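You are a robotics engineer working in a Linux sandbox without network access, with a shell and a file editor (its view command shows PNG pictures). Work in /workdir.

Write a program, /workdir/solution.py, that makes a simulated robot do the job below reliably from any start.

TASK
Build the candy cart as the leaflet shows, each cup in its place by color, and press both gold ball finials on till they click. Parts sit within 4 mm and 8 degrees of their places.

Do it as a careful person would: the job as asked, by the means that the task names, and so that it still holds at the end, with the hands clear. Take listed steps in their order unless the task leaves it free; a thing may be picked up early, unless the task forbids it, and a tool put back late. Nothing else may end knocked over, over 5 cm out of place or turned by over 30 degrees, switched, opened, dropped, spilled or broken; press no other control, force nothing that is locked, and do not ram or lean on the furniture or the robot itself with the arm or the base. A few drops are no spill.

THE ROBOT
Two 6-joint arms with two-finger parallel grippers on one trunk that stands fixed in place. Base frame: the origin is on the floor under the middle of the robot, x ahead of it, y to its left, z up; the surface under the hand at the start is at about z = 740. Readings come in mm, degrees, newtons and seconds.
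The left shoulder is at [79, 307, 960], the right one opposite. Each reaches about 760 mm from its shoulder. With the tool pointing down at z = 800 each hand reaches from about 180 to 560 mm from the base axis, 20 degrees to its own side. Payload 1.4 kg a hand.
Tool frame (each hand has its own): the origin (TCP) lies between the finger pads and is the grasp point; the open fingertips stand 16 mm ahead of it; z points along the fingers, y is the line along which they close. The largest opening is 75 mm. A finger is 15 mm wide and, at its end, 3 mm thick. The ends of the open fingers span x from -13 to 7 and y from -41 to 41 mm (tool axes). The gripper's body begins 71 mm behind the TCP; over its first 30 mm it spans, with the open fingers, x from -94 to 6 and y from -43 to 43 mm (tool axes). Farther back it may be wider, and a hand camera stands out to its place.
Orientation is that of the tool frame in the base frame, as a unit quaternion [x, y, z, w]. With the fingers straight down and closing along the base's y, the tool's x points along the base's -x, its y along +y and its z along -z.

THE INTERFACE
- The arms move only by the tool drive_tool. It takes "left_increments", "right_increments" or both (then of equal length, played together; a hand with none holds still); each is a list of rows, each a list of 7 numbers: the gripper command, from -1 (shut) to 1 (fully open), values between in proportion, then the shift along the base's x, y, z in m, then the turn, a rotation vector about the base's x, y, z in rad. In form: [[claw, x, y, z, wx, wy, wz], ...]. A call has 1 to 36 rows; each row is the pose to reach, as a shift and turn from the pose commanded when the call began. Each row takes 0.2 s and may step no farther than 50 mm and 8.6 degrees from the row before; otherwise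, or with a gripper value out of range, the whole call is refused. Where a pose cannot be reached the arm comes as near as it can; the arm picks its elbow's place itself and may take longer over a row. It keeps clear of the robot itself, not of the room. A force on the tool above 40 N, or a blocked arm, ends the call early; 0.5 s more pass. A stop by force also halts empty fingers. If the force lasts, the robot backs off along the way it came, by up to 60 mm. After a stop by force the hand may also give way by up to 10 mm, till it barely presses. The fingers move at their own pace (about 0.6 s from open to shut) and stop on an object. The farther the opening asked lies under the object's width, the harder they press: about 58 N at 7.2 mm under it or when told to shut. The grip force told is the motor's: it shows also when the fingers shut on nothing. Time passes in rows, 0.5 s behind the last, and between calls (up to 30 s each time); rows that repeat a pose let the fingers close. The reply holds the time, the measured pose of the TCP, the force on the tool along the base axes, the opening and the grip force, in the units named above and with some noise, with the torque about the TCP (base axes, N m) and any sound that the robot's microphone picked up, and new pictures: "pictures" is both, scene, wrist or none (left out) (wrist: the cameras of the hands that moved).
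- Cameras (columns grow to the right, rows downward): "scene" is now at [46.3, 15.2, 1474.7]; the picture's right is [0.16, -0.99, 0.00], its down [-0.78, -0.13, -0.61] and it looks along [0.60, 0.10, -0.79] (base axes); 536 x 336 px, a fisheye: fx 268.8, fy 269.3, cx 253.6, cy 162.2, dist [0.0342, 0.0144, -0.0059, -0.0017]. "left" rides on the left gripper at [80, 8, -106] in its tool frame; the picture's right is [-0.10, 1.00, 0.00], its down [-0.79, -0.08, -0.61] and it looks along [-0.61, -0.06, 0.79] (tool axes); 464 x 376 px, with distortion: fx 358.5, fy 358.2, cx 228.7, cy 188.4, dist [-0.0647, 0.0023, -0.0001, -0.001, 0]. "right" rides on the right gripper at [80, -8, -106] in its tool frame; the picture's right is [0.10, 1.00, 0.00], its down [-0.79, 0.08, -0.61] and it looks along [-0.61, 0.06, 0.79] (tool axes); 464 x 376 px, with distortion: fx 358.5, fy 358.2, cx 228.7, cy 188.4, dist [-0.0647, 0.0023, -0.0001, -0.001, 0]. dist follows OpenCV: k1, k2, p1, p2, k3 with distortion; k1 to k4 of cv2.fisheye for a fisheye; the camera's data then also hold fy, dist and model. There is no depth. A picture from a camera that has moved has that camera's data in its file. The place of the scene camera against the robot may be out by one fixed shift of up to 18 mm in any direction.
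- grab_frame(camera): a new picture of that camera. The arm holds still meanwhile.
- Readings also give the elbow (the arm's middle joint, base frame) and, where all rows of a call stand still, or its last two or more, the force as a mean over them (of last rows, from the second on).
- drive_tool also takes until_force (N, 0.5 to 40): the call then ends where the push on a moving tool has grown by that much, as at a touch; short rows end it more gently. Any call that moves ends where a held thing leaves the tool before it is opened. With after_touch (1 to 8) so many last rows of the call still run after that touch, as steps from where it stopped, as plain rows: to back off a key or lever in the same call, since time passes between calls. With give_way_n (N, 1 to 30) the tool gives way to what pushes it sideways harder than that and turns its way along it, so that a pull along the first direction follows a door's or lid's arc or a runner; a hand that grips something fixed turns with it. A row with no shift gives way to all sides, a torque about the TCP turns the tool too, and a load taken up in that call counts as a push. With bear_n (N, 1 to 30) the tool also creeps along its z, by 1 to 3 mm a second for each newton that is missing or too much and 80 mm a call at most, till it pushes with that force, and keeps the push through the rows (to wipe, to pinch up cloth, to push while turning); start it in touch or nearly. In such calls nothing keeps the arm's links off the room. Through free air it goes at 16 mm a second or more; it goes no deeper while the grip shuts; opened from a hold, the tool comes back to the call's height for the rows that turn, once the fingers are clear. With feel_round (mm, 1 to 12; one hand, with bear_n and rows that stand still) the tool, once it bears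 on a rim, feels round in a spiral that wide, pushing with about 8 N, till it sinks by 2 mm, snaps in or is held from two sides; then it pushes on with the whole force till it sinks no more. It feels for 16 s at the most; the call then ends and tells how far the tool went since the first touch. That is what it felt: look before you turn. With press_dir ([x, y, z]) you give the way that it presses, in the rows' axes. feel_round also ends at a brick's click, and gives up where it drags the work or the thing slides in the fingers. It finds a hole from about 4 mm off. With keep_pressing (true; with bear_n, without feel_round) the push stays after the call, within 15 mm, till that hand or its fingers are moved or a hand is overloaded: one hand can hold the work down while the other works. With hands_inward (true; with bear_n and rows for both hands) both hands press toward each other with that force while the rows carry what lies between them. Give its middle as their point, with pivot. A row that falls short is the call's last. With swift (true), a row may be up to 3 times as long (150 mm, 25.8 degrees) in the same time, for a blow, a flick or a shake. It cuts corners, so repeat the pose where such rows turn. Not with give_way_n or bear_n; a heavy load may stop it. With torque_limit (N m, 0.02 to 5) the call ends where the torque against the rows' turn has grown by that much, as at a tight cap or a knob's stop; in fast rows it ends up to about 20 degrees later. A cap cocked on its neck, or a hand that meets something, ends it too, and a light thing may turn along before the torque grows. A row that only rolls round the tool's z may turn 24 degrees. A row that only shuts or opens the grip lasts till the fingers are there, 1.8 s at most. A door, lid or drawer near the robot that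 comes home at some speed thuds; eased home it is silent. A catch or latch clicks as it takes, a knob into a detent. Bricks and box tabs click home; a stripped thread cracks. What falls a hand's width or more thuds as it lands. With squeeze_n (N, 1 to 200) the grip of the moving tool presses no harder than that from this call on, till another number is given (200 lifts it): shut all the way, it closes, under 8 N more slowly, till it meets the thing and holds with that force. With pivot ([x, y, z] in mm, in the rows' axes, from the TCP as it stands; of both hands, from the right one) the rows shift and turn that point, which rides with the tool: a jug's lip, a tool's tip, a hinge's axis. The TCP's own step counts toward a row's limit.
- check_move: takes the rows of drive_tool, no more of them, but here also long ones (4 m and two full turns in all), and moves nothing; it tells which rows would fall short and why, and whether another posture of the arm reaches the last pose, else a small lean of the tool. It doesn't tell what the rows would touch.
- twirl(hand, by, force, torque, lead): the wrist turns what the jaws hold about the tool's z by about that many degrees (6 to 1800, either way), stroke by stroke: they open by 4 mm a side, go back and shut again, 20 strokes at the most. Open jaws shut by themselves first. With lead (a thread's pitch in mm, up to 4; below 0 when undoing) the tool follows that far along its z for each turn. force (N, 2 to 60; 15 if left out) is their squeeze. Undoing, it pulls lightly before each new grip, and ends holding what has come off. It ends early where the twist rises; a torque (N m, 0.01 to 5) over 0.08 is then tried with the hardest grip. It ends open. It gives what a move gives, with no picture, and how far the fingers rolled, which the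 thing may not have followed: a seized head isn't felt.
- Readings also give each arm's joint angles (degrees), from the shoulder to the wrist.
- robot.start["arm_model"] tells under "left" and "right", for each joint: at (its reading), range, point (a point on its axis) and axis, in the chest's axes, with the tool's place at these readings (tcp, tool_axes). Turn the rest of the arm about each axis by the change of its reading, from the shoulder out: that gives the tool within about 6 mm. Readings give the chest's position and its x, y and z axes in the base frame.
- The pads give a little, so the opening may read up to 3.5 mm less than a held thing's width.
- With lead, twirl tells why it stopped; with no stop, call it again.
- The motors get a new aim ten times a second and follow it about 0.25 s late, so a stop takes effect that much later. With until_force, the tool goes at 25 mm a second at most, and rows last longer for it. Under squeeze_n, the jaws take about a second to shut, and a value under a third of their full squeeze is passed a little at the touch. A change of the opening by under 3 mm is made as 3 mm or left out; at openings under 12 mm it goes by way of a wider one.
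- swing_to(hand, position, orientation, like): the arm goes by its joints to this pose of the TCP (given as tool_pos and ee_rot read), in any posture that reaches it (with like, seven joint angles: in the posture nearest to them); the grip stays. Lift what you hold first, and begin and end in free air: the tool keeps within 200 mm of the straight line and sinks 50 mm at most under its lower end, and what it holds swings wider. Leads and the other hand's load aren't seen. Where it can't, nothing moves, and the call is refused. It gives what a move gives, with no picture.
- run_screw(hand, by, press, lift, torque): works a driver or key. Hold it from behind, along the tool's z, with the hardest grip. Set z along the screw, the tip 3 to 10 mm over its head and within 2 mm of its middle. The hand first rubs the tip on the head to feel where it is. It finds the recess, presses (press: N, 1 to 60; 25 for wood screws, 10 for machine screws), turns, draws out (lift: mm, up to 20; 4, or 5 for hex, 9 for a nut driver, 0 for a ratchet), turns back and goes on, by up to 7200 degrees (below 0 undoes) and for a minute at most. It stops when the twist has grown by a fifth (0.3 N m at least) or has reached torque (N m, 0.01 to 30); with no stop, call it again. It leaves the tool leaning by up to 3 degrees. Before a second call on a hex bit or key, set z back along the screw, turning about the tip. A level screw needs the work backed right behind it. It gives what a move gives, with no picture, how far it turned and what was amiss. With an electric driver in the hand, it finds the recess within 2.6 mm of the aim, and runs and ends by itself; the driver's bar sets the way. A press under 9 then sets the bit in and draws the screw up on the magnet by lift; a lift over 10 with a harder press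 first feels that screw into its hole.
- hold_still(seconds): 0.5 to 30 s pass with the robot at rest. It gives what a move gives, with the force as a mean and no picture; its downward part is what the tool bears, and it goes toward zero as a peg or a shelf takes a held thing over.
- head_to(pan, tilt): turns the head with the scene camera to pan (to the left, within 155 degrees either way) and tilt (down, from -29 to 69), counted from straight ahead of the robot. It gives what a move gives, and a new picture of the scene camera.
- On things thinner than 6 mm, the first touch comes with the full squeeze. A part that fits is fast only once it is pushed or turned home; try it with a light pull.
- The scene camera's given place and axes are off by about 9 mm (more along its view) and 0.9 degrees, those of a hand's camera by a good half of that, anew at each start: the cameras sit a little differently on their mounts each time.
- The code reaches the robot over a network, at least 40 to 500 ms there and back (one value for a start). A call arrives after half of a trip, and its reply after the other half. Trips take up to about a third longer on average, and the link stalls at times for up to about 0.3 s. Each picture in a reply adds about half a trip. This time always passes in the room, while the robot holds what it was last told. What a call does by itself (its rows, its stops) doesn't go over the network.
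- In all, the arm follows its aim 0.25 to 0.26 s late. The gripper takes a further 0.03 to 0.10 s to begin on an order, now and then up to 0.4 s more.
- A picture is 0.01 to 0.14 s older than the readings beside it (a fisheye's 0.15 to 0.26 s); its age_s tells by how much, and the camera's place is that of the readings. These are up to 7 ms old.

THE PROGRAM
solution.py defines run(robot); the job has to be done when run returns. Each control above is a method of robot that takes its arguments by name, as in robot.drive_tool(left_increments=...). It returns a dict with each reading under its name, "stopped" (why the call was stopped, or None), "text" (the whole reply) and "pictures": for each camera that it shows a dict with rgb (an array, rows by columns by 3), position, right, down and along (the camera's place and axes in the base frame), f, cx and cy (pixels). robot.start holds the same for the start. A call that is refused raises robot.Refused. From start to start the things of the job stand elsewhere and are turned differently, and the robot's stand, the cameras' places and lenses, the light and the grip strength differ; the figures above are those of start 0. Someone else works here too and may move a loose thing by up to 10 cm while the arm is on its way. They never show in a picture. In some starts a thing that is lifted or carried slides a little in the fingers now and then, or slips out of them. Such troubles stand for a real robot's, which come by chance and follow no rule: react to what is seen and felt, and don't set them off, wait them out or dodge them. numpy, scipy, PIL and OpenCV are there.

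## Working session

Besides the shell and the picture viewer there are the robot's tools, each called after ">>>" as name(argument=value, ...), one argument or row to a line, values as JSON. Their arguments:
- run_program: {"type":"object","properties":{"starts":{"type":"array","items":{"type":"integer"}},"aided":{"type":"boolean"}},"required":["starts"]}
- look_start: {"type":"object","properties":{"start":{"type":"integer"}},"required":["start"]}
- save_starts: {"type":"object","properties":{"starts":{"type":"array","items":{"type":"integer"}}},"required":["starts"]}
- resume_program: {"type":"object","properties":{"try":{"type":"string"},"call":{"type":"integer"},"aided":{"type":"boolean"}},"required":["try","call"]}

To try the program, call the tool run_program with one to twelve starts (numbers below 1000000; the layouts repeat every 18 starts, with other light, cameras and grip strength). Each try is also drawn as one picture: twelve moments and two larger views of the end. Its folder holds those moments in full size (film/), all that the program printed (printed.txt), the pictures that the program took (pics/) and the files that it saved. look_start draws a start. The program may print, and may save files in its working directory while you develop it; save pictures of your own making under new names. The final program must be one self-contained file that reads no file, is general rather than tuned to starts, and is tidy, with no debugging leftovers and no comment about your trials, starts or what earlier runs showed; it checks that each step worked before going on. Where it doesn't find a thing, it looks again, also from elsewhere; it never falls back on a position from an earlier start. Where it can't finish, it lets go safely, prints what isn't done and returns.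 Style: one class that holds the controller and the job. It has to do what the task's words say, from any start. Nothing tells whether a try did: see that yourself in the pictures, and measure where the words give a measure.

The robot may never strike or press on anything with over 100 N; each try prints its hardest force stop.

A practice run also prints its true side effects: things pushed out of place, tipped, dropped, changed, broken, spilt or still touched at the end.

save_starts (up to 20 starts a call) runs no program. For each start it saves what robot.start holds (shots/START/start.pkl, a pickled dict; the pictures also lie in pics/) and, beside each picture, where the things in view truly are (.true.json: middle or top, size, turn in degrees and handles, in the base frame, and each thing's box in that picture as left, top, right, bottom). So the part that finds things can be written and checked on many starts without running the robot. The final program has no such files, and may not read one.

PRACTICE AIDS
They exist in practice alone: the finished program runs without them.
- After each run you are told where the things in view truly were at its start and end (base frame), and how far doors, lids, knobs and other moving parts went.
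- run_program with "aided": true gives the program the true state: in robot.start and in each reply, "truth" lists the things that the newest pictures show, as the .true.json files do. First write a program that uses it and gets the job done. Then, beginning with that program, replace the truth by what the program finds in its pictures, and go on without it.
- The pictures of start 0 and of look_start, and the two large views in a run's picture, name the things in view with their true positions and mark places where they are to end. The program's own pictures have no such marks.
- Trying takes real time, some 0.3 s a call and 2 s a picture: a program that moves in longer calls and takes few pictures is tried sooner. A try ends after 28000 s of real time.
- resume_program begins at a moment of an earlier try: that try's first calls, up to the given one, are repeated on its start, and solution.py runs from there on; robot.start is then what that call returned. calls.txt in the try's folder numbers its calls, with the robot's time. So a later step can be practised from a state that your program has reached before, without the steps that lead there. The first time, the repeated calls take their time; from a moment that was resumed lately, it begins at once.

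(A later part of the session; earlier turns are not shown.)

```bash
cd /workdir; cat src/p3_vision.py
```

```text
# ---------------------------------------------------------------- fitting shapes to pictures
# A body is (mesh, frame), with the frame given in the camera's axes.

MAT = (84, 104, 87)


def make_view(picture):
    """A picture without its lens distortion, with the gradients that the edge fits need."""
    height, width = picture["rgb"].shape[:2]
    lens = np.array([[picture["f"], 0, picture["cx"]], [0, picture.get("fy", picture["f"]), picture["cy"]], [0, 0, 1.0]])
    dist = np.array(picture.get("dist", np.zeros(5)), float)
    fisheye = picture.get("model") == "fisheye"
    f = picture["f"] * (1.15 if fisheye else 1)
    size = (int(width * 1.6), int(height * 1.45)) if fisheye else (width + 16, height + 12)
    centre = np.array([picture["cx"] / width * size[0], picture["cy"] / height * size[1]])
    pinhole = np.array([[f, 0, centre[0]], [0, f, centre[1]], [0, 0, 1.0]])
    u, v = (cv2.fisheye if fisheye else cv2).initUndistortRectifyMap(lens, dist, np.eye(3), pinhole, size, cv2.CV_32FC1)
    image = cv2.remap(picture["rgb"].astype(np.float32), u, v, cv2.INTER_CUBIC, borderMode=cv2.BORDER_REPLICATE)
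    image = cv2.GaussianBlur(np.maximum(image, 0), (0, 0), 0.7)
    level = cv2.GaussianBlur(image.mean(2), (0, 0), 2.0)[..., None] + 20
    slopes = [cv2.Scharr(image, cv2.CV_32F, a, 1 - a) / 32 for a in (1, 0)]
    axes = Rotation.from_matrix(np.array([picture[k] for k in ("right", "down", "along")]).T).as_matrix()
    return SimpleNamespace(image=image, level=level, slopes=slopes, f=f, centre=centre, size=np.array(size),
                           valid=(u > 1) & (u < width - 2) & (v > 1) & (v < height - 2),
                           frame=pose(picture["position"], axes))


def project(view, points):
    return points[..., :2] / np.maximum(points[..., 2:], 1.0) * view.f + view.centre


def rays(view, pixels):
    flat = (np.asarray(pixels, float) - view.centre) / view.f
    return np.concatenate([flat, np.ones(flat.shape[:-1] + (1,))], -1)


def pick(image, pixels):
    """Values of an image between its pixels."""
    flat = pixels.reshape(len(pixels), -1, 2).astype(np.float32)
    values = cv2.remap(image, flat, None, cv2.INTER_LINEAR, borderMode=cv2.BORDER_REPLICATE)
    return values.reshape(pixels.shape[:-1] + (-1,))


def render(view, bodies, onto=None):
    """Draws bodies: for each pixel its nearness (1 / depth) and the face seen there (0 is the bare table)."""
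    if onto is None:
        onto = SimpleNamespace(near=np.zeros(view.valid.shape, np.float32), face=np.zeros(view.valid.shape, np.int32),
                               colours=np.array([MAT], float), patches=np.zeros(1, int))
    near, seen, colours, patches, firsts = onto.near.copy(), onto.face.copy(), [onto.colours], [onto.patches], []
    across, down = [((np.arange(n) - c) / view.f).astype(np.float32) for n, c in zip(view.size, view.centre)]
    for mesh, frame in bodies:
        first = sum(map(len, patches))
        firsts.append(first)
        points, normals = carry(frame, mesh.points), mesh.normals @ frame[:3, :3].T
        offsets = (normals * carry(frame, mesh.anchors)).sum(1)
        colours.append(mesh.colours * (0.48 + 0.52 * np.maximum(normals @ view.frame[2, :3], -0.2))[:, None])
        patches.append(mesh.patches + first)
        pixels = np.c_[project(view, points), points[:, 2]]
        low, high = [op.reduceat(pixels[mesh.corners], mesh.starts) for op in (np.minimum, np.maximum)]
        boxes = np.c_[np.maximum(low[:, :2], 0), np.minimum(high[:, :2] + 2, view.size)].astype(int)
        fine = np.round(np.clip(pixels[:, :2], -3e4, 3e4) * 16).astype(np.int32)
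        for k in np.flatnonzero((offsets < 0) & (low[:, 2] > 8) & (boxes[:, :2] < boxes[:, 2:]).all(1)):
            x0, y0, x1, y1 = boxes[k]
            mask = np.zeros((y1 - y0, x1 - x0), np.uint8)
            cv2.fillPoly(mask, [fine[loop] - (16 * x0, 16 * y0) for loop in mesh.loops[k]], 1, shift=4)
            a, b, c = (normals[k] / offsets[k]).tolist()
            nearness = np.minimum((a * across[x0:x1] + c) + b * down[y0:y1, None], 1 / low[k, 2])
            front = (nearness > near[y0:y1, x0:x1]) & mask.view(bool)
            near[y0:y1, x0:x1][front] = nearness[front]
            seen[y0:y1, x0:x1][front] = first + k
    return SimpleNamespace(near=near, face=seen, colours=np.vstack(colours), patches=np.concatenate(patches), firsts=firsts)


def tinted(colours):
    """Colours with their tint enlarged, since light and shade change it least."""
    grey = colours.mean(-1, keepdims=True)
    return grey + 2.5 * (colours - grey)


def visible_edges(view, bodies, drawn, spacing):
    """Points along the edges that the drawing shows, with their normals and the step in colour expected there."""
    found = []
    for (mesh, frame), first in zip(bodies, drawn.firsts):
        points = carry(frame, mesh.points)
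        front = ((mesh.normals @ frame[:3, :3].T) * carry(frame, mesh.anchors)).sum(1) < 0
        one, two = front[mesh.sides.T]
        edges = np.flatnonzero(np.where(mesh.smooth, one != two, one | two) & (points[mesh.ends, 2] > 8).all(1))
        a, b = points[mesh.ends[edges].T]
        runs = project(view, b) - project(view, a)
        lengths = np.minimum(norm(runs, axis=1), 900) + 1e-6
        marks = np.arange(spacing / 2, lengths.sum(), spacing)
        k = np.searchsorted(np.cumsum(lengths), marks)
        part = 1 - (np.cumsum(lengths)[k] - marks) / lengths[k]
        spots = a[k] + part[:, None] * (b - a)[k]
        normals = unit(runs[k, ::-1] * [1, -1])
        beside = np.round(project(view, spots) + np.array([-1.7, 1.7])[:, None, None] * normals).astype(int)
        u, v = np.clip(beside, 0, view.size - 1).transpose(2, 0, 1)
        faces = drawn.face[v, u]
        patches, own = drawn.patches[faces], mesh.patches[mesh.sides[edges[k]].T] + first
        mine = (patches == own[0]) | (patches == own[1])
        keep = (view.valid[v, u] & (drawn.near[v, u] * (spots[:, 2] - np.where(mine, 12, 3)) < 1)).all(0)
        keep &= (patches[0] != patches[1]) & mine.any(0)
        colours = drawn.colours[faces]
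        step = tinted(colours[1] - colours[0]) / (colours.mean((0, 2))[:, None] + 20)
        found.append([value[keep] for value in (spots, normals, step, edges[k], part)])
    spots, normals, step, edges, part = map(np.concatenate, zip(*found))
    return SimpleNamespace(spots=spots, normals=normals, step=step, edges=edges, part=part)


def edge_strength(view, edges, pixels):
    """How well the picture shows each edge at its row of pixels (0 to 1), and the size of the gradient there."""
    gx, gy = pick(view.slopes[0], pixels), pick(view.slopes[1], pixels)
    nx, ny = edges.normals.T[:, :, None, None]
    across, along = tinted(gx * nx + gy * ny), tinted(gy * nx - gx * ny)
    size = np.sqrt((across ** 2).sum(2)) + 1e-6
    contrast = size / pick(view.level, pixels)[..., 0]
    agreement = (across * unit(edges.step)[:, None]).sum(2) / size
    doubt = 0.1 + 0.6 * np.exp(-(edges.step ** 2).sum(1) / 0.25)[:, None]
    straight = size ** 2 / (size ** 2 + 2 * (along ** 2).sum(2))
    return contrast ** 2 / (contrast ** 2 + 0.006) * straight * (doubt + (1 - doubt) * np.clip(agreement + 0.3, 0, 1)), size


def edge_peaks(view, edges, reach):
    """The three likeliest places of each edge along its normal: offsets in pixels, and strengths."""
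    offsets = np.arange(-reach - 1, reach + 2.0)
    pixels = project(view, edges.spots)[:, None] + offsets[:, None] * edges.normals[:, None]
    strength, size = edge_strength(view, edges, pixels)
    before, here, after = size[:, :-2], size[:, 1:-1], size[:, 2:]
    strength = strength[:, 1:-1] * ((here >= before) & (here > after))
    places = offsets[1:-1] + np.clip((after - before) / (2 * np.maximum(2 * here - before - after, 1e-6)), -0.5, 0.5)
    best = np.argsort(-strength, axis=1)[:, :3]
    return np.take_along_axis(places, best, 1), np.take_along_axis(strength, best, 1)


def edge_jacobian(view, frame, local, normals):
    """How far each edge point moves along its normal for a step of the frame."""
    points = carry(frame, local)
    slope = np.c_[normals, -(normals * points[:, :2]).sum(1) / points[:, 2]] * (view.f / points[:, 2:])
    slope = slope @ frame[:3, :3]
    return np.c_[slope, np.cross(local, slope)]


def match_weights(misses, strengths, width):
    """Shares each edge among its peaks: the mean miss and how much it counts."""
    likely = strengths * np.exp(-0.5 * (misses / width) ** 2)
    total = likely.sum(1) + 1e-9
    return (likely * misses).sum(1) / total, total / (total + 0.25)


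def settle(view, edges, drawn_at, frame, guess, stiffness, reach):
    """Moves a frame till the edges, which were drawn at another frame, lie on the picture's."""
    local = carry(inv(drawn_at), edges.spots)
    edges = SimpleNamespace(spots=carry(frame, local), normals=edges.normals, step=edges.step)
    origin = project(view, edges.spots)
    places, strengths = edge_peaks(view, edges, reach)
    for width in np.geomspace(max(reach / 2, 1.2), 0.8, 4 + reach):
        now = ((project(view, carry(frame, local)) - origin) * edges.normals).sum(1)
        misses, weights = match_weights(places - now[:, None], strengths, width)
        jacobian = edge_jacobian(view, frame, local, edges.normals)
        weighted = jacobian.T * weights / (1.5 * width) ** 2
        information = weighted @ jacobian + stiffness
        frame = moved(frame, np.linalg.solve(information, weighted @ misses + stiffness @ step_between(frame, guess)))
    off = step_between(frame, guess)
    hits = (strengths * np.exp(-0.5 * (places - now[:, None]) ** 2)).max(1)
    return SimpleNamespace(frame=frame, cov=inv(information), score=hits.mean(), count=len(hits), strain=off @ stiffness @ off)


def best_shifts(view, edges, reach, count):
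    """The shifts in the picture at which the edges match best."""
    stride = 2 if reach > 8 else 1
    steps = np.arange(-(reach // stride), reach // stride + 1) * stride
    shifts = np.stack(np.meshgrid(steps, steps), -1).reshape(-1, 2)
    some = np.linspace(0, len(edges.spots) - 1, min(len(edges.spots), 130)).astype(int)
    few = SimpleNamespace(normals=edges.normals[some], step=edges.step[some])
    scores = edge_strength(view, few, project(view, edges.spots[some])[:, None] + shifts)[0].mean(0)
    table = cv2.GaussianBlur(scores.reshape(len(steps), -1), (0, 0), 0.7)
    peaks = np.flatnonzero(table == cv2.dilate(table, np.ones((5, 5))))
    return shifts[peaks[np.argsort(-table.ravel()[peaks])[:count]]]


def merit(result):
    return result.score - 0.004 * result.strain


def fit(view, parts, guess, cov, behind=None, search=0, start=None):
    """Fits rigid parts, each a (mesh, place), whose common frame is near `guess` with covariance `cov`.

    `behind` is a drawing of everything else; `search` is how many pixels the guess may be off.
    The result holds the frame, its covariance and a score: the share of the edges that were found.
    """
    stiffness = inv(cov)
    result = SimpleNamespace(frame=guess if start is None else start)
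    for k, reach in enumerate((12, 6, 4, 3)[0 if search > 15 else 1 if search else 2:]):
        frame = result.frame
        bodies = [(mesh, frame @ place) for mesh, place in parts]
        edges = visible_edges(view, bodies, render(view, bodies, behind), 3.0)
        if len(edges.spots) < 8:
            return SimpleNamespace(frame=guess, cov=cov, score=0.0, count=0, strain=0.0)
        starts = [frame]
        if search and not k:
            depth = np.median(edges.spots[:, 2])
            starts = [shift(*(s * depth / view.f)) @ frame for s in best_shifts(view, edges, int(search), 4)]
        result = max((settle(view, edges, frame, begin, guess, stiffness, reach) for begin in starts), key=merit)
    return result


# ---------------------------------------------------------------- searching the table by colour

WORKPLACE = np.array([(165, -580), (860, 580)])


def around(frame):
    """The part of the workplace in which to look for a thing that was last at this frame."""
    return np.clip(frame[:2, 3], WORKPLACE[0] + 170, WORKPLACE[1] - 170) + [[-170], [170]]


def balanced(view):
    """The logarithm of a picture that is balanced on the green mat."""
    logs = np.log(view.image + 10)
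    excess = np.where(view.valid, logs[..., 1] - np.maximum(logs[..., 0], logs[..., 2]), -1)
    green = excess >= min(0.06, np.percentile(excess, 97))
    return logs - np.float32(np.median(logs[green], 0) - np.log(np.add(MAT, 10)))


def likeness(tones, colour):
    """How much each pixel looks like a colour, or like its pixel in a drawing (0 to 1)."""
    wanted, third = np.log(np.float32(colour) + 10), np.full(3, 1 / 3, np.float32)
    miss, vivid = tones - wanted, wanted - np.log(np.float32(MAT) + 10)
    light, leeway = miss @ third, 0.012 + 0.25 * (vivid ** 2 @ third - (vivid @ third) ** 2)
    return np.exp((light ** 2 - miss ** 2 @ third) / leeway - light ** 2 / 0.4)


def make_sight(view, camera, drawn):
    """What a search needs of a picture: how well the known things explain each pixel, and up to what height they hide it."""
    tones, (width, height) = balanced(view), view.size
    light = tones.mean(2)
    usual = likeness(tones, MAT) * np.exp(100 * (cv2.blur(light, (5, 5)) ** 2 - cv2.blur(light ** 2, (5, 5))))
    known = cv2.dilate(drawn.near, np.ones((5, 5))) > 0
    for offset in ((0, 0), (2, 2), (2, -2), (-2, 2), (-2, -2)):
        usual[known] = np.maximum(usual[known], likeness(tones[known], drawn.colours[np.roll(drawn.face, offset, (0, 1))[known]]))
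    lines = rays(view, np.stack(np.meshgrid(range(width), range(height)), -1)) @ camera[:3, :3].T
    heights = np.where(drawn.near > 0, camera[2, 3] + lines[..., 2] / np.maximum(drawn.near, 1e-6), 0)
    return SimpleNamespace(tones=tones, usual=usual, heights=np.where(view.valid, cv2.dilate(heights, np.ones((5, 5))), np.inf),
                           ground=camera[:3, 3] + lines * (TABLE - camera[2, 3]) / np.minimum(lines[..., 2:], -1e-3),
                           lens=np.c_[np.diag([view.f, view.f, 0])[:, :2], [*view.centre, 1]] @ inv(camera)[:3],
                           eye=camera[:3, 3], f=view.f, drawn=drawn)


def table_outline(sight):
    """The part of the table that a picture shows, as rows (x, y, 1) that give a point's distance inside each edge."""
    grid = np.array([[5, 0, 100], [0, 5, -700], [0, 0, TABLE], [0, 0, 1.0]])
    green = np.float32((sight.tones[..., 1] - sight.tones[..., ::2].max(2) > 0.08) & (sight.heights < TABLE))
    green = cv2.warpPerspective(green, sight.lens @ grid, (160, 280), flags=cv2.WARP_INVERSE_MAP) > 0.5
    _, labels, sizes, _ = cv2.connectedComponentsWithStats(cv2.morphologyEx(np.uint8(green), cv2.MORPH_OPEN, np.ones((5, 5))))
    return -ConvexHull(np.argwhere((labels > 0) & (sizes[labels, 4] > 400))[:, ::-1] * 5 + grid[:2, 2]).equations


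def inland(table, points):
    """For each row of points, how far they keep inside the table's edges."""
    return (points[..., :2] @ table[:, :2].T + table[:, 2]).min((-2, -1))


def plan_view(bodies, cell):
    """A drawing of bodies from far above, with the point that each pixel shows."""
    view = SimpleNamespace(f=2e4 / cell, centre=np.array([110, 110]), size=np.array([221, 221]),
                           valid=np.ones((221, 221), bool), frame=shift(z=2e4) @ turn(X, 180))
    drawn = render(view, [(mesh, inv(view.frame) @ frame) for mesh, frame in bodies])
    v, u = np.mgrid[-110:111, -110:111]
    drawn.points = np.dstack([cell * u, -cell * v, 2e4 - 1 / np.maximum(drawn.near, 1e-9)])
    return drawn


def probes(bodies, radius):
    """Points that tell bodies from above, as (x, y, z, colour, inside): some on them, and some around them."""
    cell = max(radius / 50, 0.7)
    drawn = plan_view(bodies, cell)
    away, (rows, columns) = distance_transform_edt(drawn.face == 0, return_indices=True)
    found = []
    for inside, mask, count in ((True, away == 0, 60), (False, np.abs(away * cell - 6 - radius / 20) < cell, 30)):
        v, u = np.nonzero(mask)
        for k in np.random.default_rng(0).permutation(len(v))[:count]:
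            nearest = rows[v[k], u[k]], columns[v[k], u[k]]
            colour = tuple(np.round(drawn.colours[drawn.face[nearest]] / 12) * 12)
            found.append((*drawn.points[v[k], u[k], :2], 6 * round(drawn.points[nearest][2] / 6), colour, inside))
    return found


def sweep(sights, bodies, radius, period, area):
    """The likeliest places of bodies within an area, as (score, frame)."""
    cell = np.clip(radius / 14, 2.5, 8)
    border = int(2.2 * radius / cell) + 4
    inner = (np.ptp(area, axis=0) / cell).astype(int)
    corner, points = area[0] - border * cell, probes(bodies, radius)
    maps = {point[2:]: np.zeros((*(inner[::-1] + 2 * border), 2), np.float32) for point in points}
    for sight in sights:
        evidence = {colour: likeness(sight.tones, colour) - sight.usual for colour in {point[3] for point in points}}
        for (z, colour, inside), total in maps.items():
            plane = sight.lens @ [[cell, 0, corner[0]], [0, cell, corner[1]], [0, 0, z], [0, 0, 1]]
            clear = np.float32(sight.heights < z)
            total += cv2.warpPerspective(np.dstack([evidence[colour] * clear * (1 if inside else -1), clear]), plane,
                                         total.shape[1::-1], flags=cv2.WARP_INVERSE_MAP | cv2.INTER_LINEAR)
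    maps = {key: total[..., 0] / np.maximum(total[..., 1], min(len(sights), 1.6)) for key, total in maps.items()}
    yaws, scores = np.arange(0, period, np.clip(500 / radius, 4, 20)), []
    for yaw in yaws:
        parts = np.zeros((2, *inner[::-1]), np.float32)
        for point in points:
            u, v = np.round(turn(Z, yaw)[:2, :2] @ point[:2] / cell).astype(int) + border
            parts[int(point[4])] += maps[point[2:]][v:v + inner[1], u:u + inner[0]]
        scores.append(parts[1] / 90 + np.minimum(parts[0] / 90, parts[1] / 120))
    scores, places, crowded = np.array(scores), [], np.zeros(inner[::-1])
    for _ in range(10):
        k, v, u = np.unravel_index((scores - crowded).argmax(), scores.shape)
        crowded += 0.06 * (norm(np.indices(crowded.shape).T - [v, u], axis=2).T < 80 / cell)
        places.append((scores[k, v, u], shift(*area[0] + cell * np.array([u, v])) @ turn(Z, yaws[k])))
        near = int(max(radius / 4, 14) / cell)
        scores[np.abs(wrap(yaws - yaws[k], period)) < 50, max(v - near, 0):v + near + 1, max(u - near, 0):u + near + 1] = -1
    return places


def skin(shape, random):
    """Points all over a thing, given from its middle and in random order, and the faces on which they lie."""
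    points, faces = [], []
    for side in (turn(axis, angle) for axis, angle in ((X, 0), (X, 90), (X, 180), (X, 270), (Y, 90), (Y, 270))):
        drawn = plan_view([(shape.mesh, side @ pose(-shape.middle))], shape.radius / 100)
        points.append(carry(inv(side), drawn.points[drawn.face > 0]))
        faces.append(drawn.face[drawn.face > 0] - 1)
    some = random.permutation(sum(map(len, faces)))[:400]
    return np.vstack(points)[some], np.concatenate(faces)[some]


def jolted(frames, mm, radians, random):
    """The frames, each shifted and turned at random by about so much."""
    steps = np.tile(np.eye(4), (len(frames), 1, 1))
    sizes = np.exp(random.normal(0, 0.7, (len(frames), 1)))
    steps[:, :3, 3] = random.normal(0, mm, (len(frames), 3)) * sizes
    steps[:, :3, :3] = Rotation.from_rotvec(random.normal(0, radians, (len(frames), 3)) * sizes).as_matrix()
    return frames @ steps


def tumble(sights, shape, area, table, random):
    """The likeliest places of a thing that may lie any way up and on anything, as (score, frame).
    Many frames are tried; the best of them then creep to where the thing covers most of its colours."""
    points, faces = skin(shape, random)
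    colours, tints = np.unique(shape.mesh.colours[faces], axis=0, return_inverse=True)
    evidence = []
    for sight in sights:
        usual = np.maximum(sight.usual, 0.8 * likeness(sight.tones, 0.5 * sight.drawn.colours[sight.drawn.face]))
        layers = np.dstack([likeness(sight.tones, shade * colour) - usual for colour in colours for shade in (0.45, 0.85)])
        evidence.append(np.where(inland(table, sight.ground[..., None, None, :]) > 8, layers, np.minimum(layers, 0)))

    def scores(frames, maps, count):
        spots, normals = carry_all(frames, points[:count]), shape.mesh.normals[faces[:count]] @ frames[:, :3, :3].transpose(0, 2, 1)
        layers = 2 * tints.ravel()[:count] + (normals[..., 2] > 0.35)
        total = -np.maximum(TABLE - 2 - spots[..., 2].min(1), 0) / 30
        for sight, image in zip(sights, maps):
            pixels = spots @ sight.lens[:, :3].T + sight.lens[:, 3]
            u, v = np.clip(pixels[..., :2] / np.maximum(pixels[..., 2:], 1), 0, np.array(image.shape[1::-1]) - 1).astype(int).transpose(2, 0, 1)
            facing = np.maximum(normals @ unit(sight.eye - frames[:, :3, 3])[..., None], 0)[..., 0]
            total += 4 * (facing * image[v, u, layers] * (spots[..., 2] > sight.heights[v, u] - 4)).mean(1) / len(sights)
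        return total

    frames = np.tile(np.eye(4), (int(np.ptp(area, axis=0).prod() / 5), 1, 1))
    frames[:, :3, :3] = Rotation.from_quat(random.normal(size=(len(frames), 4))).as_matrix()
    frames[:, :3, 3] = np.c_[random.uniform(*area, (len(frames), 2)), TABLE + 5 + random.exponential(35, len(frames))]
    for size, kept, count in ((0.2, 400, 40), (0.1, 200, 80), (0.04, 80, 160), (0.015, 30, 400)):
        blurs = [size * max(shape.radius, 30) * sight.f / norm(sight.eye - [*area.mean(0), TABLE]) for sight in sights]
        maps = [cv2.GaussianBlur(np.maximum(image, -0.0015 / size ** 2), (0, 0), max(blur / 2, 0.5))
                for image, blur in zip(evidence, blurs)]
        frames, crowds = frames[np.argsort(-scores(frames, maps, count))], collections.defaultdict(itertools.count)
        ranks = np.array([next(crowds[tuple(cell)]) for cell in frames[:, :2, 3] // 50])
        frames = frames[np.argsort(ranks > kept / 4, kind="stable")[:kept]]
        for _ in range(16):
            tries = np.concatenate([frames, jolted(np.tile(frames, (11, 1, 1)), size * max(shape.radius, 20) / 2, size * 1.5, random)])
            best = scores(tries, maps, count).reshape(12, -1).argmax(0)
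            frames = tries.reshape(12, -1, 4, 4)[best, np.arange(kept)]
    flips = np.array([SAME] + [turn(axis, angle) for axis in (X, Y, Z) for angle in (90, 180, 270)])
    frames, places = (frames[:, None] @ flips).reshape(-1, 4, 4), []
    for score, frame in sorted(zip(scores(frames, maps, count), frames @ pose(-shape.middle)), key=lambda place: -place[0]):
        if len(places) < 12 and all(norm((frame @ shape.turns - other) * [20, 20, 20, 1], axis=(1, 2)).min() > 14 for _, other in places):
            places.append((score, frame))
    return places
```

```bash
cd /workdir; cat src/q1_belief.py src/q2_move.py src/q7_run.py; cat tmp/c3.py; cat tmp/cfg.json
```

```text
# ---------------------------------------------------------------- the job

LINK_DOUBT = [spread(15, (0.3, 0.3, 0.7))] + [spread(0.3, (0.1, 0.1, offset)) for offset in (0.6, 0.8, 2, 2, 2.6)]
DROOP = (0, 0, -1.3, 1.5, 0, 0)
JOLT = spread(0.8, 0.15)
FLOOR = block(3000, 3000, TABLE - 100, TABLE - 1.5)
DETOUR, DEAD_END = 12.0, 60.0
LIFT, WIDE, LOOSE = 24.0, 14.0, 7.0
LARGE = ["leaflet", "rack", "deck", "canopy"]
SMALL = ["stand", "cradle", "teal", "orange", "purple", *NAMES["ball"], *NAMES["pin"]]
PARK = (-60, 230, 990, 0)
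SURVEY = {"left": [(-5, 260, 935, -15, 0, 0), (10, 365, 965, 0, -8, 20), (42, 380, 960, 0, 10, -15),
                   (66, 290, 935, -12, 0, 10), (33, 230, 935, -18, -8, -10)],
          "right": [(-25, 225, 935, -18, 0, 10), (-15, 370, 965, 0, -8, 20), (18, 400, 950, 2, 0, -20),
                    (48, 380, 960, 0, 10, 10), (62, 260, 935, -15, 0, 10), (22, 200, 935, -20, 0, -20)]}
OFFERS = ((15, 260, 880, -20, -70, -130), (75, 480, 1040, 100, 70, 130))
AWAY = shift(z=5000)
LAG = np.array([0.26, 0.68, 0.55, 0.33, 0.42, 0.35])
SCATTER = np.array([0.07, 0.07, 0.1, 0.1, 0.05, 0.1])
SWINGS = (0, 1.8, 1.8, 1.8, 2.5, 0, 1.8, 3, 1.8, 2.5, 1.8, 3.5)


class CartBuilder:
    """Builds the cart.

    Links, cameras and things are nodes of one tree, whose frames a Kalman filter keeps up to date
    from the pictures. So each look both finds things and calibrates the arm that took it.
    """

    def __init__(self, robot):
        self.robot, self.nodes, self.cov = robot, {}, np.zeros((0, 0))
        self.seats, self.ways, self.doubted, self.lost = {}, {}, set(), {}
        self.clicked, self.heard, self.sited, self.troubles = set(), "", False, 0
        self.mishaps, self.random = {hand: [] for hand in HANDS}, np.random.default_rng(0)
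        self.arms = {hand: make_arm(robot.start, hand) for hand in HANDS}
        for hand, arm in self.arms.items():
            for k, doubt in enumerate(LINK_DOUBT):
                self.add((hand, k), (hand, k - 1) if k else None, arm.mounts[k] @ turn(Z, DROOP[k]), doubt)
            self.add(hand, (hand, 5), arm.mounts[6], JOLT)
            arm.camera = inv(read_tool(robot.start, hand)) @ make_view(robot.start["pictures"][hand]).frame
            self.add((hand, "camera"), hand, arm.camera, spread((3, 3, 6.5), 0.5))
            arm.posture, arm.aim, arm.opening, arm.lag, arm.sag = arm.start, arm.start, 75.0, LAG, np.zeros(6)
            truest = shift(arm.foot[0] + 380, arm.foot[1], 915) @ DOWN
            self.track(hand, truest)
            self.correct(hand, None, shift(2, 0, -1) @ truest, spread(1.5, 90))
        self.add("beam", None, SAME, spread(0, 0), KINDS["beam"])
        self.note(robot.start)

    # ------------------------------------------------------------ where things are

    def add(self, name, parent, frame, doubt, kind=None):
        """Enters a node, or starts it afresh."""
        slot = self.nodes[name].slot if name in self.nodes else slice(len(self.cov), len(self.cov) + 6)
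        self.cov = np.pad(self.cov, (0, max(slot.stop - len(self.cov), 0)))
        self.cov[slot], self.cov[:, slot] = 0, 0
        self.cov[slot, slot] = doubt
        self.nodes[name] = SimpleNamespace(parent=parent, frame=frame, spin=SAME, slot=slot, kind=kind)

    def things(self):
        return [name for name, node in self.nodes.items() if node.kind]

    def lineage(self, name):
        """The nodes from the room down to this one, each with its frame in the base."""
        if name is None:
            return []
        node = self.nodes[name]
        line = self.lineage(node.parent)
        return line + [(node, (line[-1][1] @ line[-1][0].spin if line else SAME) @ node.frame)]

    def where(self, name, reference=None):
        frame = SAME if name is None else self.lineage(name)[-1][1]
        return frame if reference is None else inv(self.where(reference)) @ frame

    def sensitivity(self, name, reference):
        """How steps of all nodes move one node against another."""
        rows, back = np.zeros((6, len(self.cov))), inv(self.where(name))
        for sign, end in ((1, name), (-1, reference)):
            for node, frame in self.lineage(end):
                rows[:, node.slot] += sign * adjoint(back @ frame)
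        return rows

    def doubt(self, name, reference):
        rows = self.sensitivity(name, reference)
        return rows @ self.cov @ rows.T

    def loosen(self, name, doubt):
        self.cov[self.nodes[name].slot, self.nodes[name].slot] += doubt

    def correct(self, name, reference, frame, noise, left=0.0):
        """Takes in a node's measured frame against another; `left` is the doubt that the measurement left over."""
        before = self.doubt(name, reference) + noise
        gain = self.cov @ self.sensitivity(name, reference).T @ inv(before)
        steps = gain @ step_between(self.where(name, reference), frame)
        self.cov -= gain @ (before - left) @ gain.T
        self.cov = (self.cov + self.cov.T) / 2
        for node in self.nodes.values():
            node.frame = moved(node.frame, steps[node.slot])

    def hand_to(self, name, parent):
        """From now on the thing goes with this parent."""
        node, change = self.nodes[name], np.eye(len(self.cov))
        change[node.slot] = self.sensitivity(name, parent)
        node.frame, node.parent = self.where(name, parent), parent
        self.cov = change @ self.cov @ change.T

    def relax(self, name, frame, doubt, kept):
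        """Takes a node to wander about a frame within a doubt; only the given share of its offset is kept."""
        node = self.nodes[name]
        node.frame = moved(frame, kept * step_between(frame, node.frame))
        self.cov[node.slot] *= kept
        self.cov[:, node.slot] *= kept
        self.loosen(name, (1 - kept ** 2) * doubt)

    def track(self, hand, tool):
        """Takes in a reading of the tool's frame. What the calibration misses changes as the arm moves."""
        arm = self.arms[hand]
        posture = solve(arm, arm.mounts, tool)[0][0]
        self.relax(hand, arm.mounts[6], JOLT, np.exp(-norm(posture - arm.posture) / 60))
        arm.posture = posture
        for k, angle in enumerate(posture):
            self.nodes[hand, k].spin = turn(Z, angle)

    def note(self, reply):
        for hand, arm in self.arms.items():
            self.track(hand, read_tool(reply, hand))
            arm.width = reply[hand + "_width"]
        return reply

    def mounts(self, hand):
        return [self.nodes[hand, k].frame for k in range(6)] + [self.nodes[hand].frame]

    def postures(self, hand, tools):
        return solve(self.arms[hand], self.mounts(hand), tools)

    # ------------------------------------------------------------ moving an arm

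    def divide(self, hand, postures, mm, degrees):
        """The postures after the first, with more between them so that no step is longer than given."""
        tools, fine = chain(self.arms[hand].mounts, postures)[:, 6], []
        for k, (a, b) in enumerate(zip(postures, postures[1:])):
            far, turned = gap(tools[k], tools[k + 1])
            count = int(np.ceil(max(far / mm, turned / degrees, np.abs(b - a).max() / degrees, 0.1)))
            fine += list(np.linspace(a, b, count + 1)[1:])
        return fine

    def send(self, hand, aims, **options):
        """Commands joint angles row by row. Returns the last reply, and whether the arm was held up."""
        arm = self.arms[hand]
        aims = self.divide(hand, [arm.aim] + self.divide(hand, [arm.aim] + list(aims), 46, 8), 49, 8.5)
        for first in range(0, len(aims), 36):
            start, *tools = chain(arm.mounts, [arm.aim] + aims[first:first + 36])[:, 6]
            rows = [[arm.opening / 37.5 - 1, *(tool - start)[:3, 3] / 1000, *turn_vector(tool @ inv(start))] for tool in tools]
            reply = self.note(self.robot.drive_tool(**{hand + "_increments": rows}, pictures="none", **options))
            self.heard += reply.get("heard", "")
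            reply["halted"] = reply["stopped"] or any("out of reach" in key for key in reply)
            arm.aim = arm.posture if reply["halted"] else aims[first:first + 36][-1]
            if reply["halted"]:
                break
        return reply

    def follow(self, hand, postures, pace=40.0, learn=0.3, strain=0):
        """Runs through postures. Each joint that moves is commanded ahead by as much as its friction makes it lag;
        the others are left to their friction. How far they end from their aims is learnt at the given rate."""
        arm = self.arms[hand]
        last, side, run, aims = arm.posture, np.zeros(6), np.zeros(6), []
        for posture in self.divide(hand, [arm.posture] + list(postures), pace, min(7, pace / 4)):
            step = np.where(np.abs(posture - last) > 0.05, posture - last, 0)
            side, run = np.where(step != 0, np.sign(step), side), np.where(step * run < 0, step, run + step)
            if not aims:
                aims.append(last + arm.sag + 0.6 * side * arm.lag)
            last = last + step
            aims.append(last + arm.sag + side * arm.lag)
        reply = self.send(hand, aims + np.linspace(0, 3, len(aims)).clip(0, 1)[:, None] * strain)
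        if not reply["halted"]:
            short = learn * np.clip(last - arm.posture, -2, 2)
            arm.sag = arm.sag + short * np.where(side != 0, 1, 0.5)
            arm.lag = arm.lag + 0.25 * short * side * (np.abs(run) > 1)
        return reply

    def glide(self, hand, tools, pace, learn=0.3, strain=0):
        """Takes the tool through frames in straight lines."""
        frames, last = [], self.where(hand)
        for tool in np.reshape(tools, (-1, 4, 4)):
            step = step_between(last, tool)
            frames += [moved(last, part * step) for part in np.linspace(0, 1, int(norm(step[:3]) / 12) + 2)[1:]]
            last = tool
        postures, room = self.postures(hand, frames)
        self.expect(room.min() > -3, f"the {hand} arm can't reach")
        return self.follow(hand, np.clip(postures, *(self.arms[hand].limits + [0.3, -0.3]).T), pace, learn, strain)

    def slopes(self, hand, point):
        """How a point on the tool shifts and turns with each joint, per radian."""
        frames = chain(self.mounts(hand), self.arms[hand].posture)[0]
        axes = frames[:6, :3, 2]
        return np.c_[np.cross(axes, carry(frames[6], point) - frames[:6, :3, 3]), axes].T

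    def few_joints(self, hand, tool, point, along, span):
        """How far a point on the tool is from where that tool frame would have it, and the surest step to there: each
        joint that moves adds its scatter. A miss along the given direction counts less; a turn about it `span` mm a radian."""
        arm, axial, now = self.arms[hand], np.outer(along, along), self.where(hand)
        weights = block_diag(np.eye(3) - 0.7 * axial, 20 * np.eye(3) + (span - 20) * axial)
        miss = weights @ np.r_[carry(tool, point) - carry(now, point), turn_vector(tool @ inv(now))]
        room, plans = np.minimum(arm.posture - arm.limits[:, 0], arm.limits[:, 1] - arm.posture), []
        for used in list(itertools.product((0, 1), repeat=6))[1:]:
            slopes = np.radians(weights @ self.slopes(hand, point)) * used
            step = np.clip(np.linalg.solve(slopes.T @ slopes + 0.01 * np.eye(6), slopes.T @ miss), -room - 0.3, room + 0.3)
            plans.append((norm(slopes @ step - miss) ** 2 + norm(slopes * SCATTER) ** 2, step))
        return norm(miss), min(plans, key=lambda plan: plan[0])[1]

    def nudge(self, hand, tool, point, along, play, span=20):
        """Corrects the arm till a point on the tool is within `play` of where that tool frame would have it."""
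        for tries in range(7):
            miss, step = self.few_joints(hand, tool, point, along, span)
            if miss < play + 0.06 * tries:
                break
            self.follow(hand, [self.arms[hand].posture + 0.9 * step], learn=0.35)

    def strain(self, hand, point, force):
        """By how much the joints have to be commanded ahead for a point on the tool to push with a force."""
        return np.degrees(force @ self.slopes(hand, point)[:3] / STIFFNESS)

    def set_fingers(self, hand, opening, squeeze=200):
        arm = self.arms[hand]
        arm.opening = float(np.clip(opening, 0, 75))
        return self.send(hand, [arm.aim] * (4 if opening else 8), squeeze_n=squeeze)



def run(robot):
    CartBuilder(robot).build()
from cups import *
import copy
base={c:KINDS[c].mesh.colours.copy() for c in ('teal','orange','purple')}
data=[]
for r,n,name in cases:
    if r[:3]<'032': continue
    b,v=picture(r,n,'pre'); b.observe(v,'deck',b.leeway('deck'))
    if r[:3]<'036': b.loosen(name,wobble(KINDS[name],0,(6,6,0)))
    d=rundir(r); k=max(j for j in range(n-12,n-2) if os.path.exists(f'{d}/pic{j}.pkl') and os.path.exists(f'{d}/post{j}.pkl')); 
    t=[int(m[1]) for m in map(re.compile(r'\[(\d+)\]  take '+name).match,open(d+'/dbg.txt')) if m and int(m[1])<n][-1]
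    j=min(j for j in range(t+1,n) if os.path.exists(f'{d}/pic{j}.pkl'))
    data.append((r,n,name,b,v,picture(r,j,'post')))
for outer,inner in eval(sys.argv[1]):
    for c in base: KINDS[c].mesh.colours[:]=base[c]; KINDS[c].mesh.colours[1:33]*=outer; KINDS[c].mesh.colours[33:65]*=inner
    res={c:[] for c in base}
    for r,n,name,b,v,(b2,v2) in data:
        s=b.match(v,name); T=b.where(v.camera,'deck')@s.frame; tilt=np.degrees(np.arccos(T[2,2]))
        if (r,n)==('035_start65',331): perched=(round(s.score,2),round(tilt,1)); continue
        res[name].append((s.score,tilt,b2.match(v2,name).score))
    print(outer,inner,'perched',*perched,{c:'%.2f min %.2f tilt %.1f max %.1f mat %.2f'%(np.mean(x,0)[0],np.min(x,0)[0],np.mean(x,0)[1],np.max(x,0)[1],np.mean(x,0)[2]) for c,x in res.items()},flush=True)
{}
```

```bash
cd /workdir; cat src/q3_look.py
```

```text
    # ------------------------------------------------------------ looking

    def snap(self, camera):
        view = make_view(self.robot.grab_frame(camera=camera)["pictures"][camera])
        view.camera = (camera, "camera")
        if camera in HANDS:
            self.track(camera, view.frame @ inv(self.arms[camera].camera))
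            view.valid[int(project(view, carry(self.where(camera, view.camera), SLIDER))[1]):] = False
        elif view.camera not in self.nodes or gap(view.frame, self.where(view.camera))[1] > 5:
            self.add(view.camera, None, view.frame, spread(9, 0.8))
        view.postures = {hand: arm.posture for hand, arm in self.arms.items()}
        return view

    def recall(self, views):
        """Goes through earlier pictures, with the arms as they stood for each."""
        now = {hand: arm.posture for hand, arm in self.arms.items()}
        for view in [*views, None]:
            for hand, posture in (view.postures if view else now).items():
                self.track(hand, chain(self.arms[hand].mounts, posture)[0, 6])
            if view:
                yield view

    def family(self, name):
        """A thing and all things that go with it."""
        return [name] + [member for other in self.things() if self.nodes[other].parent == name for member in self.family(other)]

    def bodies(self, names, reference):
        bodies = []
        for name in names:
            frame = self.where(name, reference)
            if name in HANDS:
                bodies += [(FINGERS[side], frame @ shift(y=side * self.arms[name].width / 2)) for side in FINGERS]
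            else:
                bodies.append((self.nodes[name].kind.mesh, frame))
        return bodies

    def shape(self, name):
        return GRIPPER if name in HANDS else self.nodes[name].kind

    def in_view(self, view, name):
        shape = self.shape(name)
        centre = carry(self.where(name, view.camera), shape.middle)
        return (np.abs(centre[:2]) < centre[2] * view.size / (2 * view.f) + 1.3 * shape.radius).all()

    def scenery(self, view, skip=()):
        """A drawing of what the picture should show, without the skipped things. The arms only hide what is behind them."""
        names = [name for name in (*self.things(), *HANDS) if name not in skip and self.in_view(view, name)]
        drawn = render(view, self.bodies(names, view.camera))
        drawn.names = [name for name in names for _ in range(2 if name in HANDS else 1)]
        for hand in HANDS:
            for point, radius in self.balls(hand):
                point = carry(inv(self.where(view.camera)), point)
                if radius and point[2] > radius + 15:
                    disc = np.zeros(view.valid.shape, np.uint8)
                    cv2.circle(disc, project(view, point).astype(int).tolist(), int(view.f * radius / point[2]), 1, -1)
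                    np.maximum(drawn.near, disc / np.float32(point[2] - radius / 2), out=drawn.near)
        return drawn

    def match(self, view, name, slack=0.0):
        """Fits a thing to a picture. `slack` is doubt to be added for the try."""
        shape, guess = self.shape(name), self.where(name, view.camera)
        centre = carry(guess, shape.middle)
        ray, pixel = guess[:3, :3].T @ unit(centre), norm(centre) / view.f
        size = min(shape.radius, 120) / pixel
        noise = spread(np.hypot(shape.rough, 0.25 * pixel), np.degrees((0.3 + shape.rough / pixel / 2) / size))
        breadth = min(1.5 * norm(np.cross(shape.hull - shape.middle, ray)) / np.sqrt(len(shape.hull)), 120) / pixel
        same_sight = 3 if self.nodes[name].parent == view.camera[0] else 1
        noise[:3, :3] += np.outer(ray, ray) * (same_sight * np.hypot(0.5, shape.rough / pixel / 2) * norm(centre) / breadth) ** 2
        cov = self.doubt(name, view.camera) + noise + slack
        search = min(2.5 * np.sqrt(np.trace(cov[:3, :3]) - ray @ cov[:3, :3] @ ray) / pixel, 60)
        twists = [cov[:, 3:] @ axis / np.sqrt(axis @ cov[3:, 3:] @ axis) for axis in (ray, guess[0, :3])]
        names = self.family(name) if search > 8 and name not in HANDS else [name]
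        parts, behind = self.bodies(names, name), self.scenery(view, names)
        starts = [guess] + [moved(guess, k * twist) for twist in twists if norm(twist[3:]) * size > 4 for k in (-1.2, 1.2)]
        result = max((fit(view, parts, guess, cov, behind, search * (search > 2.5), start) for start in starts), key=merit)
        if search > 8 and result.count:
            result = fit(view, parts, guess, cov, behind, 3, result.frame)
        result.noise, result.needed = noise, max(shape.needs, np.interp(search, (8, 30), (0.3, 0.42)))
        return result

    def observe(self, view, name, slack=None):
        """Takes in where a picture shows a thing. True: it was found; False: it is missing; None: the picture can't tell.
        With `slack` it is also sought so much farther off, if it is missing or in a hand."""
        result = self.match(view, name)
        if result.count < 20:
            return None
        missing, held = merit(result) < result.needed, self.nodes[name].parent in HANDS
        if slack is not None and (missing or held):
            wide = self.match(view, name, slack)
            off = step_between(self.where(name, view.camera), wide.frame)
            slid = (merit(wide) - merit(result) - 0.04) * wide.count > 8 and off @ inv(self.doubt(name, view.camera) + wide.noise) @ off > 20
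            if wide.count >= 20 and merit(wide) > wide.needed and (slid or not held):
                self.loosen(name, slack)
                result, missing = wide, False
        if not missing:
            self.correct(name, view.camera, result.frame, result.noise, result.cov)
        return not missing

    def shown(self, view):
        """The things that the picture should show, the largest first."""
        drawn = self.scenery(view)
        owners = np.searchsorted(drawn.firsts, drawn.face[drawn.face > 0], "right") - 1
        areas = np.bincount(owners, minlength=len(drawn.names))
        return [drawn.names[k] for k in np.argsort(-areas) if areas[k] > 60 and drawn.names[k] not in (*HANDS, "beam")]

    def take_in(self, view, skip=()):
        """Takes in all that a picture shows, and notes what it lacks."""
        for name in self.shown(view):
            if name not in skip:
                self.tally(name, self.observe(view, name))
        return view

    def tally(self, name, seen):
        if seen is not None:
            (self.doubted.discard if seen else self.doubted.add)(name)
        return seen

    def rate(self, name, views):
        """The share of a thing's edges that pictures show where it is thought to be, and its fit to each picture."""
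        fits = [(self.match(view, name), view) for view in self.recall(views) if self.in_view(view, name)]
        return sum(merit(result) * result.count for result, _ in fits) / (sum(result.count for result, _ in fits) + 3), fits

    def find(self, name, views, area=WORKPLACE, needed=0.38, fallen=False):
        """Searches pictures for a thing that lies on the table, or that has fallen and may lie anyhow.
        If no new place fits better than the old, that one is kept."""
        node, cov, names = self.nodes[name], self.cov.copy(), self.family(name)
        shape = node.kind
        sights = [make_sight(view, self.where(view.camera), self.scenery(view, names)) for view in self.recall(views)]
        places = [(score, frame, False) for score, frame in tumble(sights, shape, area, self.table, self.random)] if fallen else []
        for rest in shape.rests:
            upright = [turned for turned in rest @ shape.turns @ inv(rest) if turned[2, 2] > 0.999]
            bodies = [(mesh, rest @ frame) for mesh, frame in self.bodies(names, name)]
            period = 360 / len(upright) if len(upright) < 3 else 1
            places += [(score, frame @ rest, True) for score, frame in sweep(sights, bodies, shape.radius, period, area)]
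        before, tried = self.rate(name, views)[0], []
        for score, frame, level in places:
            if score > max(0.15 if level else 0.04, 0.55 * max(other[0] for other in places if other[2] == level)):
                self.lay(name, frame, level=level)
                edges, fits = self.rate(name, views)
                usual = level and (fallen or frame[2, :3] @ shape.rests[0][2, :3] > 0.99)
                tried.append((edges - (0 if usual else 0.06 if fallen else 0.15), fits, score, frame, level))
        edges, fits, _, frame, level = max(tried, key=lambda place: place[0] + place[2] / 2 * (not fallen), default=[0] * 5)
        if edges < max(needed, before + 0.05):
            self.nodes[name], self.cov = node, cov
            return before > 0.35
        self.lay(name, frame, 30, 20, level)
        self.seats.pop(name, None)
        fits.sort(key=lambda pair: -pair[0].count * (merit(pair[0]) - 0.3))
        for view in self.recall(view for _, view in fits):
            if view is fits[0][1]:
                self.correct(name, view.camera, fits[0][0].frame, fits[0][0].noise, fits[0][0].cov)
            else:
                self.observe(view, name)
        return True

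    def flat_doubt(self, frame, mm, degrees):
        """The doubt of a thing at a frame that may have slid and turned on a level top."""
        level = adjoint(pose(rotation=frame[:3, :3].T))
        return level @ spread((mm, mm, 0.1), (0.05, 0.05, degrees)) @ level.T

    def lay(self, name, frame, mm=4, degrees=4, level=True):
        """Takes a thing to lie loose at about this frame: level on the table, or anyhow."""
        shape = KINDS[name.split()[0]]
        self.add(name, None, frame, self.flat_doubt(frame, mm, degrees) if level else wobble(shape, 0.7 * mm, 1.5 * degrees), shape)

    def look(self, camera, *names):
        """Takes a picture in, the named things first. Returns what it tells of each of these."""
        self.latest = self.snap(camera)
        seen = [self.tally(name, self.observe(self.latest, name, self.leeway(name))) for name in names]
        self.take_in(self.latest, [*names, *self.lost])
        return seen

    def leeway(self, name):
        """How far a thing may have slid unnoticed: in the fingers, on the table, or in its seat."""
        parent = self.nodes[name].parent
        if parent in HANDS:
            change = adjoint(self.where(parent, name))
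            return change @ spread((4, 0.3, 4), (2, 8, 2)) @ change.T
        return spread(3, 4) if parent else self.flat_doubt(self.where(name), 8, 4)

    def recheck(self):
        """Searches for the loose things that the last pictures lacked. Tells whether one of them was found elsewhere."""
        names = [name for name in self.layout() if name in self.doubted and self.nodes[name].kind.grips and not self.nodes[name].parent]
        views, before = [self.latest, self.snap("scene")] if names else [], self.layout()
        for name in names:
            edges, fits = self.rate(name, views)
            if edges < self.nodes[name].kind.needs + 0.05 and sum(result.count for result, _ in fits) > 40:
                self.find(name, views, around(self.where(name)), 0.48)
        self.doubted.clear()
        return any(gap(frame, self.where(name))[0] > 10 for name, frame in before.items() if name in names)

    def stance(self, hand, swing, reach, height, tilt, lean=0, roll=0):
        """A tool frame, given from the arm's foot and mirrored for the right arm."""
        side = 1 if hand == "left" else -1
        return (shift(*self.arms[hand].foot[:2]) @ turn(Z, -side * swing) @ shift(reach, 0, height)
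                @ turn(X, side * lean) @ turn(Y, -tilt) @ DOWN @ turn(Z, side * roll))

    def park(self, hand):
        self.go(hand, self.stance(hand, *PARK))

    def scan(self):
        """Pictures of the whole table from both hands. Each search that fails shifts the viewpoints."""
        views = []
        for hand in HANDS:
            self.set_fingers(hand, 75)
            for stance in SURVEY[hand]:
                with contextlib.suppress(RuntimeError):
                    self.go(hand, self.stance(hand, *stance + self.random.normal(0, (5, 15, 0, 4, 3, 10)) * min(self.troubles, 1)))
                    views.append(self.snap(hand))
                    self.observe(views[-1], hand)
            self.park(hand)
        return views

    def survey(self):
        """Looks over the table with all three cameras, and finds the kit."""
        for hand in HANDS:
            self.park(hand)
        self.note(self.robot.head_to(pan=0, tilt=55))
        views = [self.snap("scene")] + self.scan()
        for name in LARGE + SMALL:
            self.lay(name, AWAY)
        for name, (holder, frame) in PACKED.items():
            self.add(name, holder, frame, spread(0.7, (1, 13 if "wheel" in name else 0.5, 0.5)), KINDS[name.split()[0]])
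        for name in LARGE:
            self.find(name, views[:1])
        for view in self.recall(views[1:]):
            self.take_in(view)
        self.lost = {name: None for name in LARGE[1:] + SMALL if not self.find(name, views)}
        self.table = table_outline(make_sight(views[0], self.where(views[0].camera), self.scenery(views[0])))
        self.doubted.clear()

    def circle(self, point):
        """Pictures of a point from up to three sides."""
        views, taken = [], []
        for hand in sorted(HANDS, key=lambda hand: abs(self.arms[hand].foot[1] - point[1])):
            self.set_fingers(hand, 75)
            for _, azimuth, tool in self.viewpoints(hand, point, (260, 310), (50, 65)):
                if len(views) < 3 and all(abs(wrap(azimuth - other)) > 50 for other in taken):
                    taken.append(azimuth)
                    with contextlib.suppress(RuntimeError):
                        self.go(hand, tool)
                        views.append(self.take_in(self.snap(hand), self.lost))
            self.park(hand)
        return views

    def search(self, name):
        """Looks for a thing that isn't where it was thought to be: near there first, then all over the table."""
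        last, needed = self.lost[name], 0.52 if self.nodes[name].parent else 0.38
        for hand in HANDS:
            self.park(hand)
        if "deck" not in self.lost and self.look("scene", "deck") == [False]:
            self.recheck()
        views = [self.take_in(self.snap("scene"), self.lost)]
        if last is not None:
            views += self.circle(np.r_[last[:2, 3], TABLE + 30])
        if last is None or not (self.find_held(name, views) or self.find(name, views, around(last), needed, True)):
            views += [self.take_in(view, self.lost) for view in self.recall(self.scan())]
            self.expect(self.find(name, views, WORKPLACE, needed, True) or self.nodes[name].parent, f"the {name} is nowhere to be seen")
        for place in LEAFLET.get(name.split()[0], ()):
            if np.less(np.abs(self.offset(name, place)), (place.depth, 5, 10)).all():
                self.hand_to(name, place.base)
        del self.lost[name]

    def find_held(self, name, views):
        """Looks for a part in the empty holders and seats that take its kind."""
        part, node, cov = name.split()[0], self.nodes[name], self.cov.copy()
        places = [(place.base, place.frame) for place in LEAFLET.get(part, ())]
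        for base, frame in places + [PACKED[other] for other in NAMES.get(part, ()) if other in PACKED]:
            if all(gap(frame, self.where(other, base))[0] > 15 for other in NAMES[part] if other != name):
                self.add(name, base, frame, spread(2, (3, 13 if part == "wheel" else 3, 3)), node.kind)
                if self.rate(name, views)[0] > 0.48 and any([self.observe(view, name) for view in self.recall(views)]):
                    return True
        self.nodes[name], self.cov = node, cov
        return False
```

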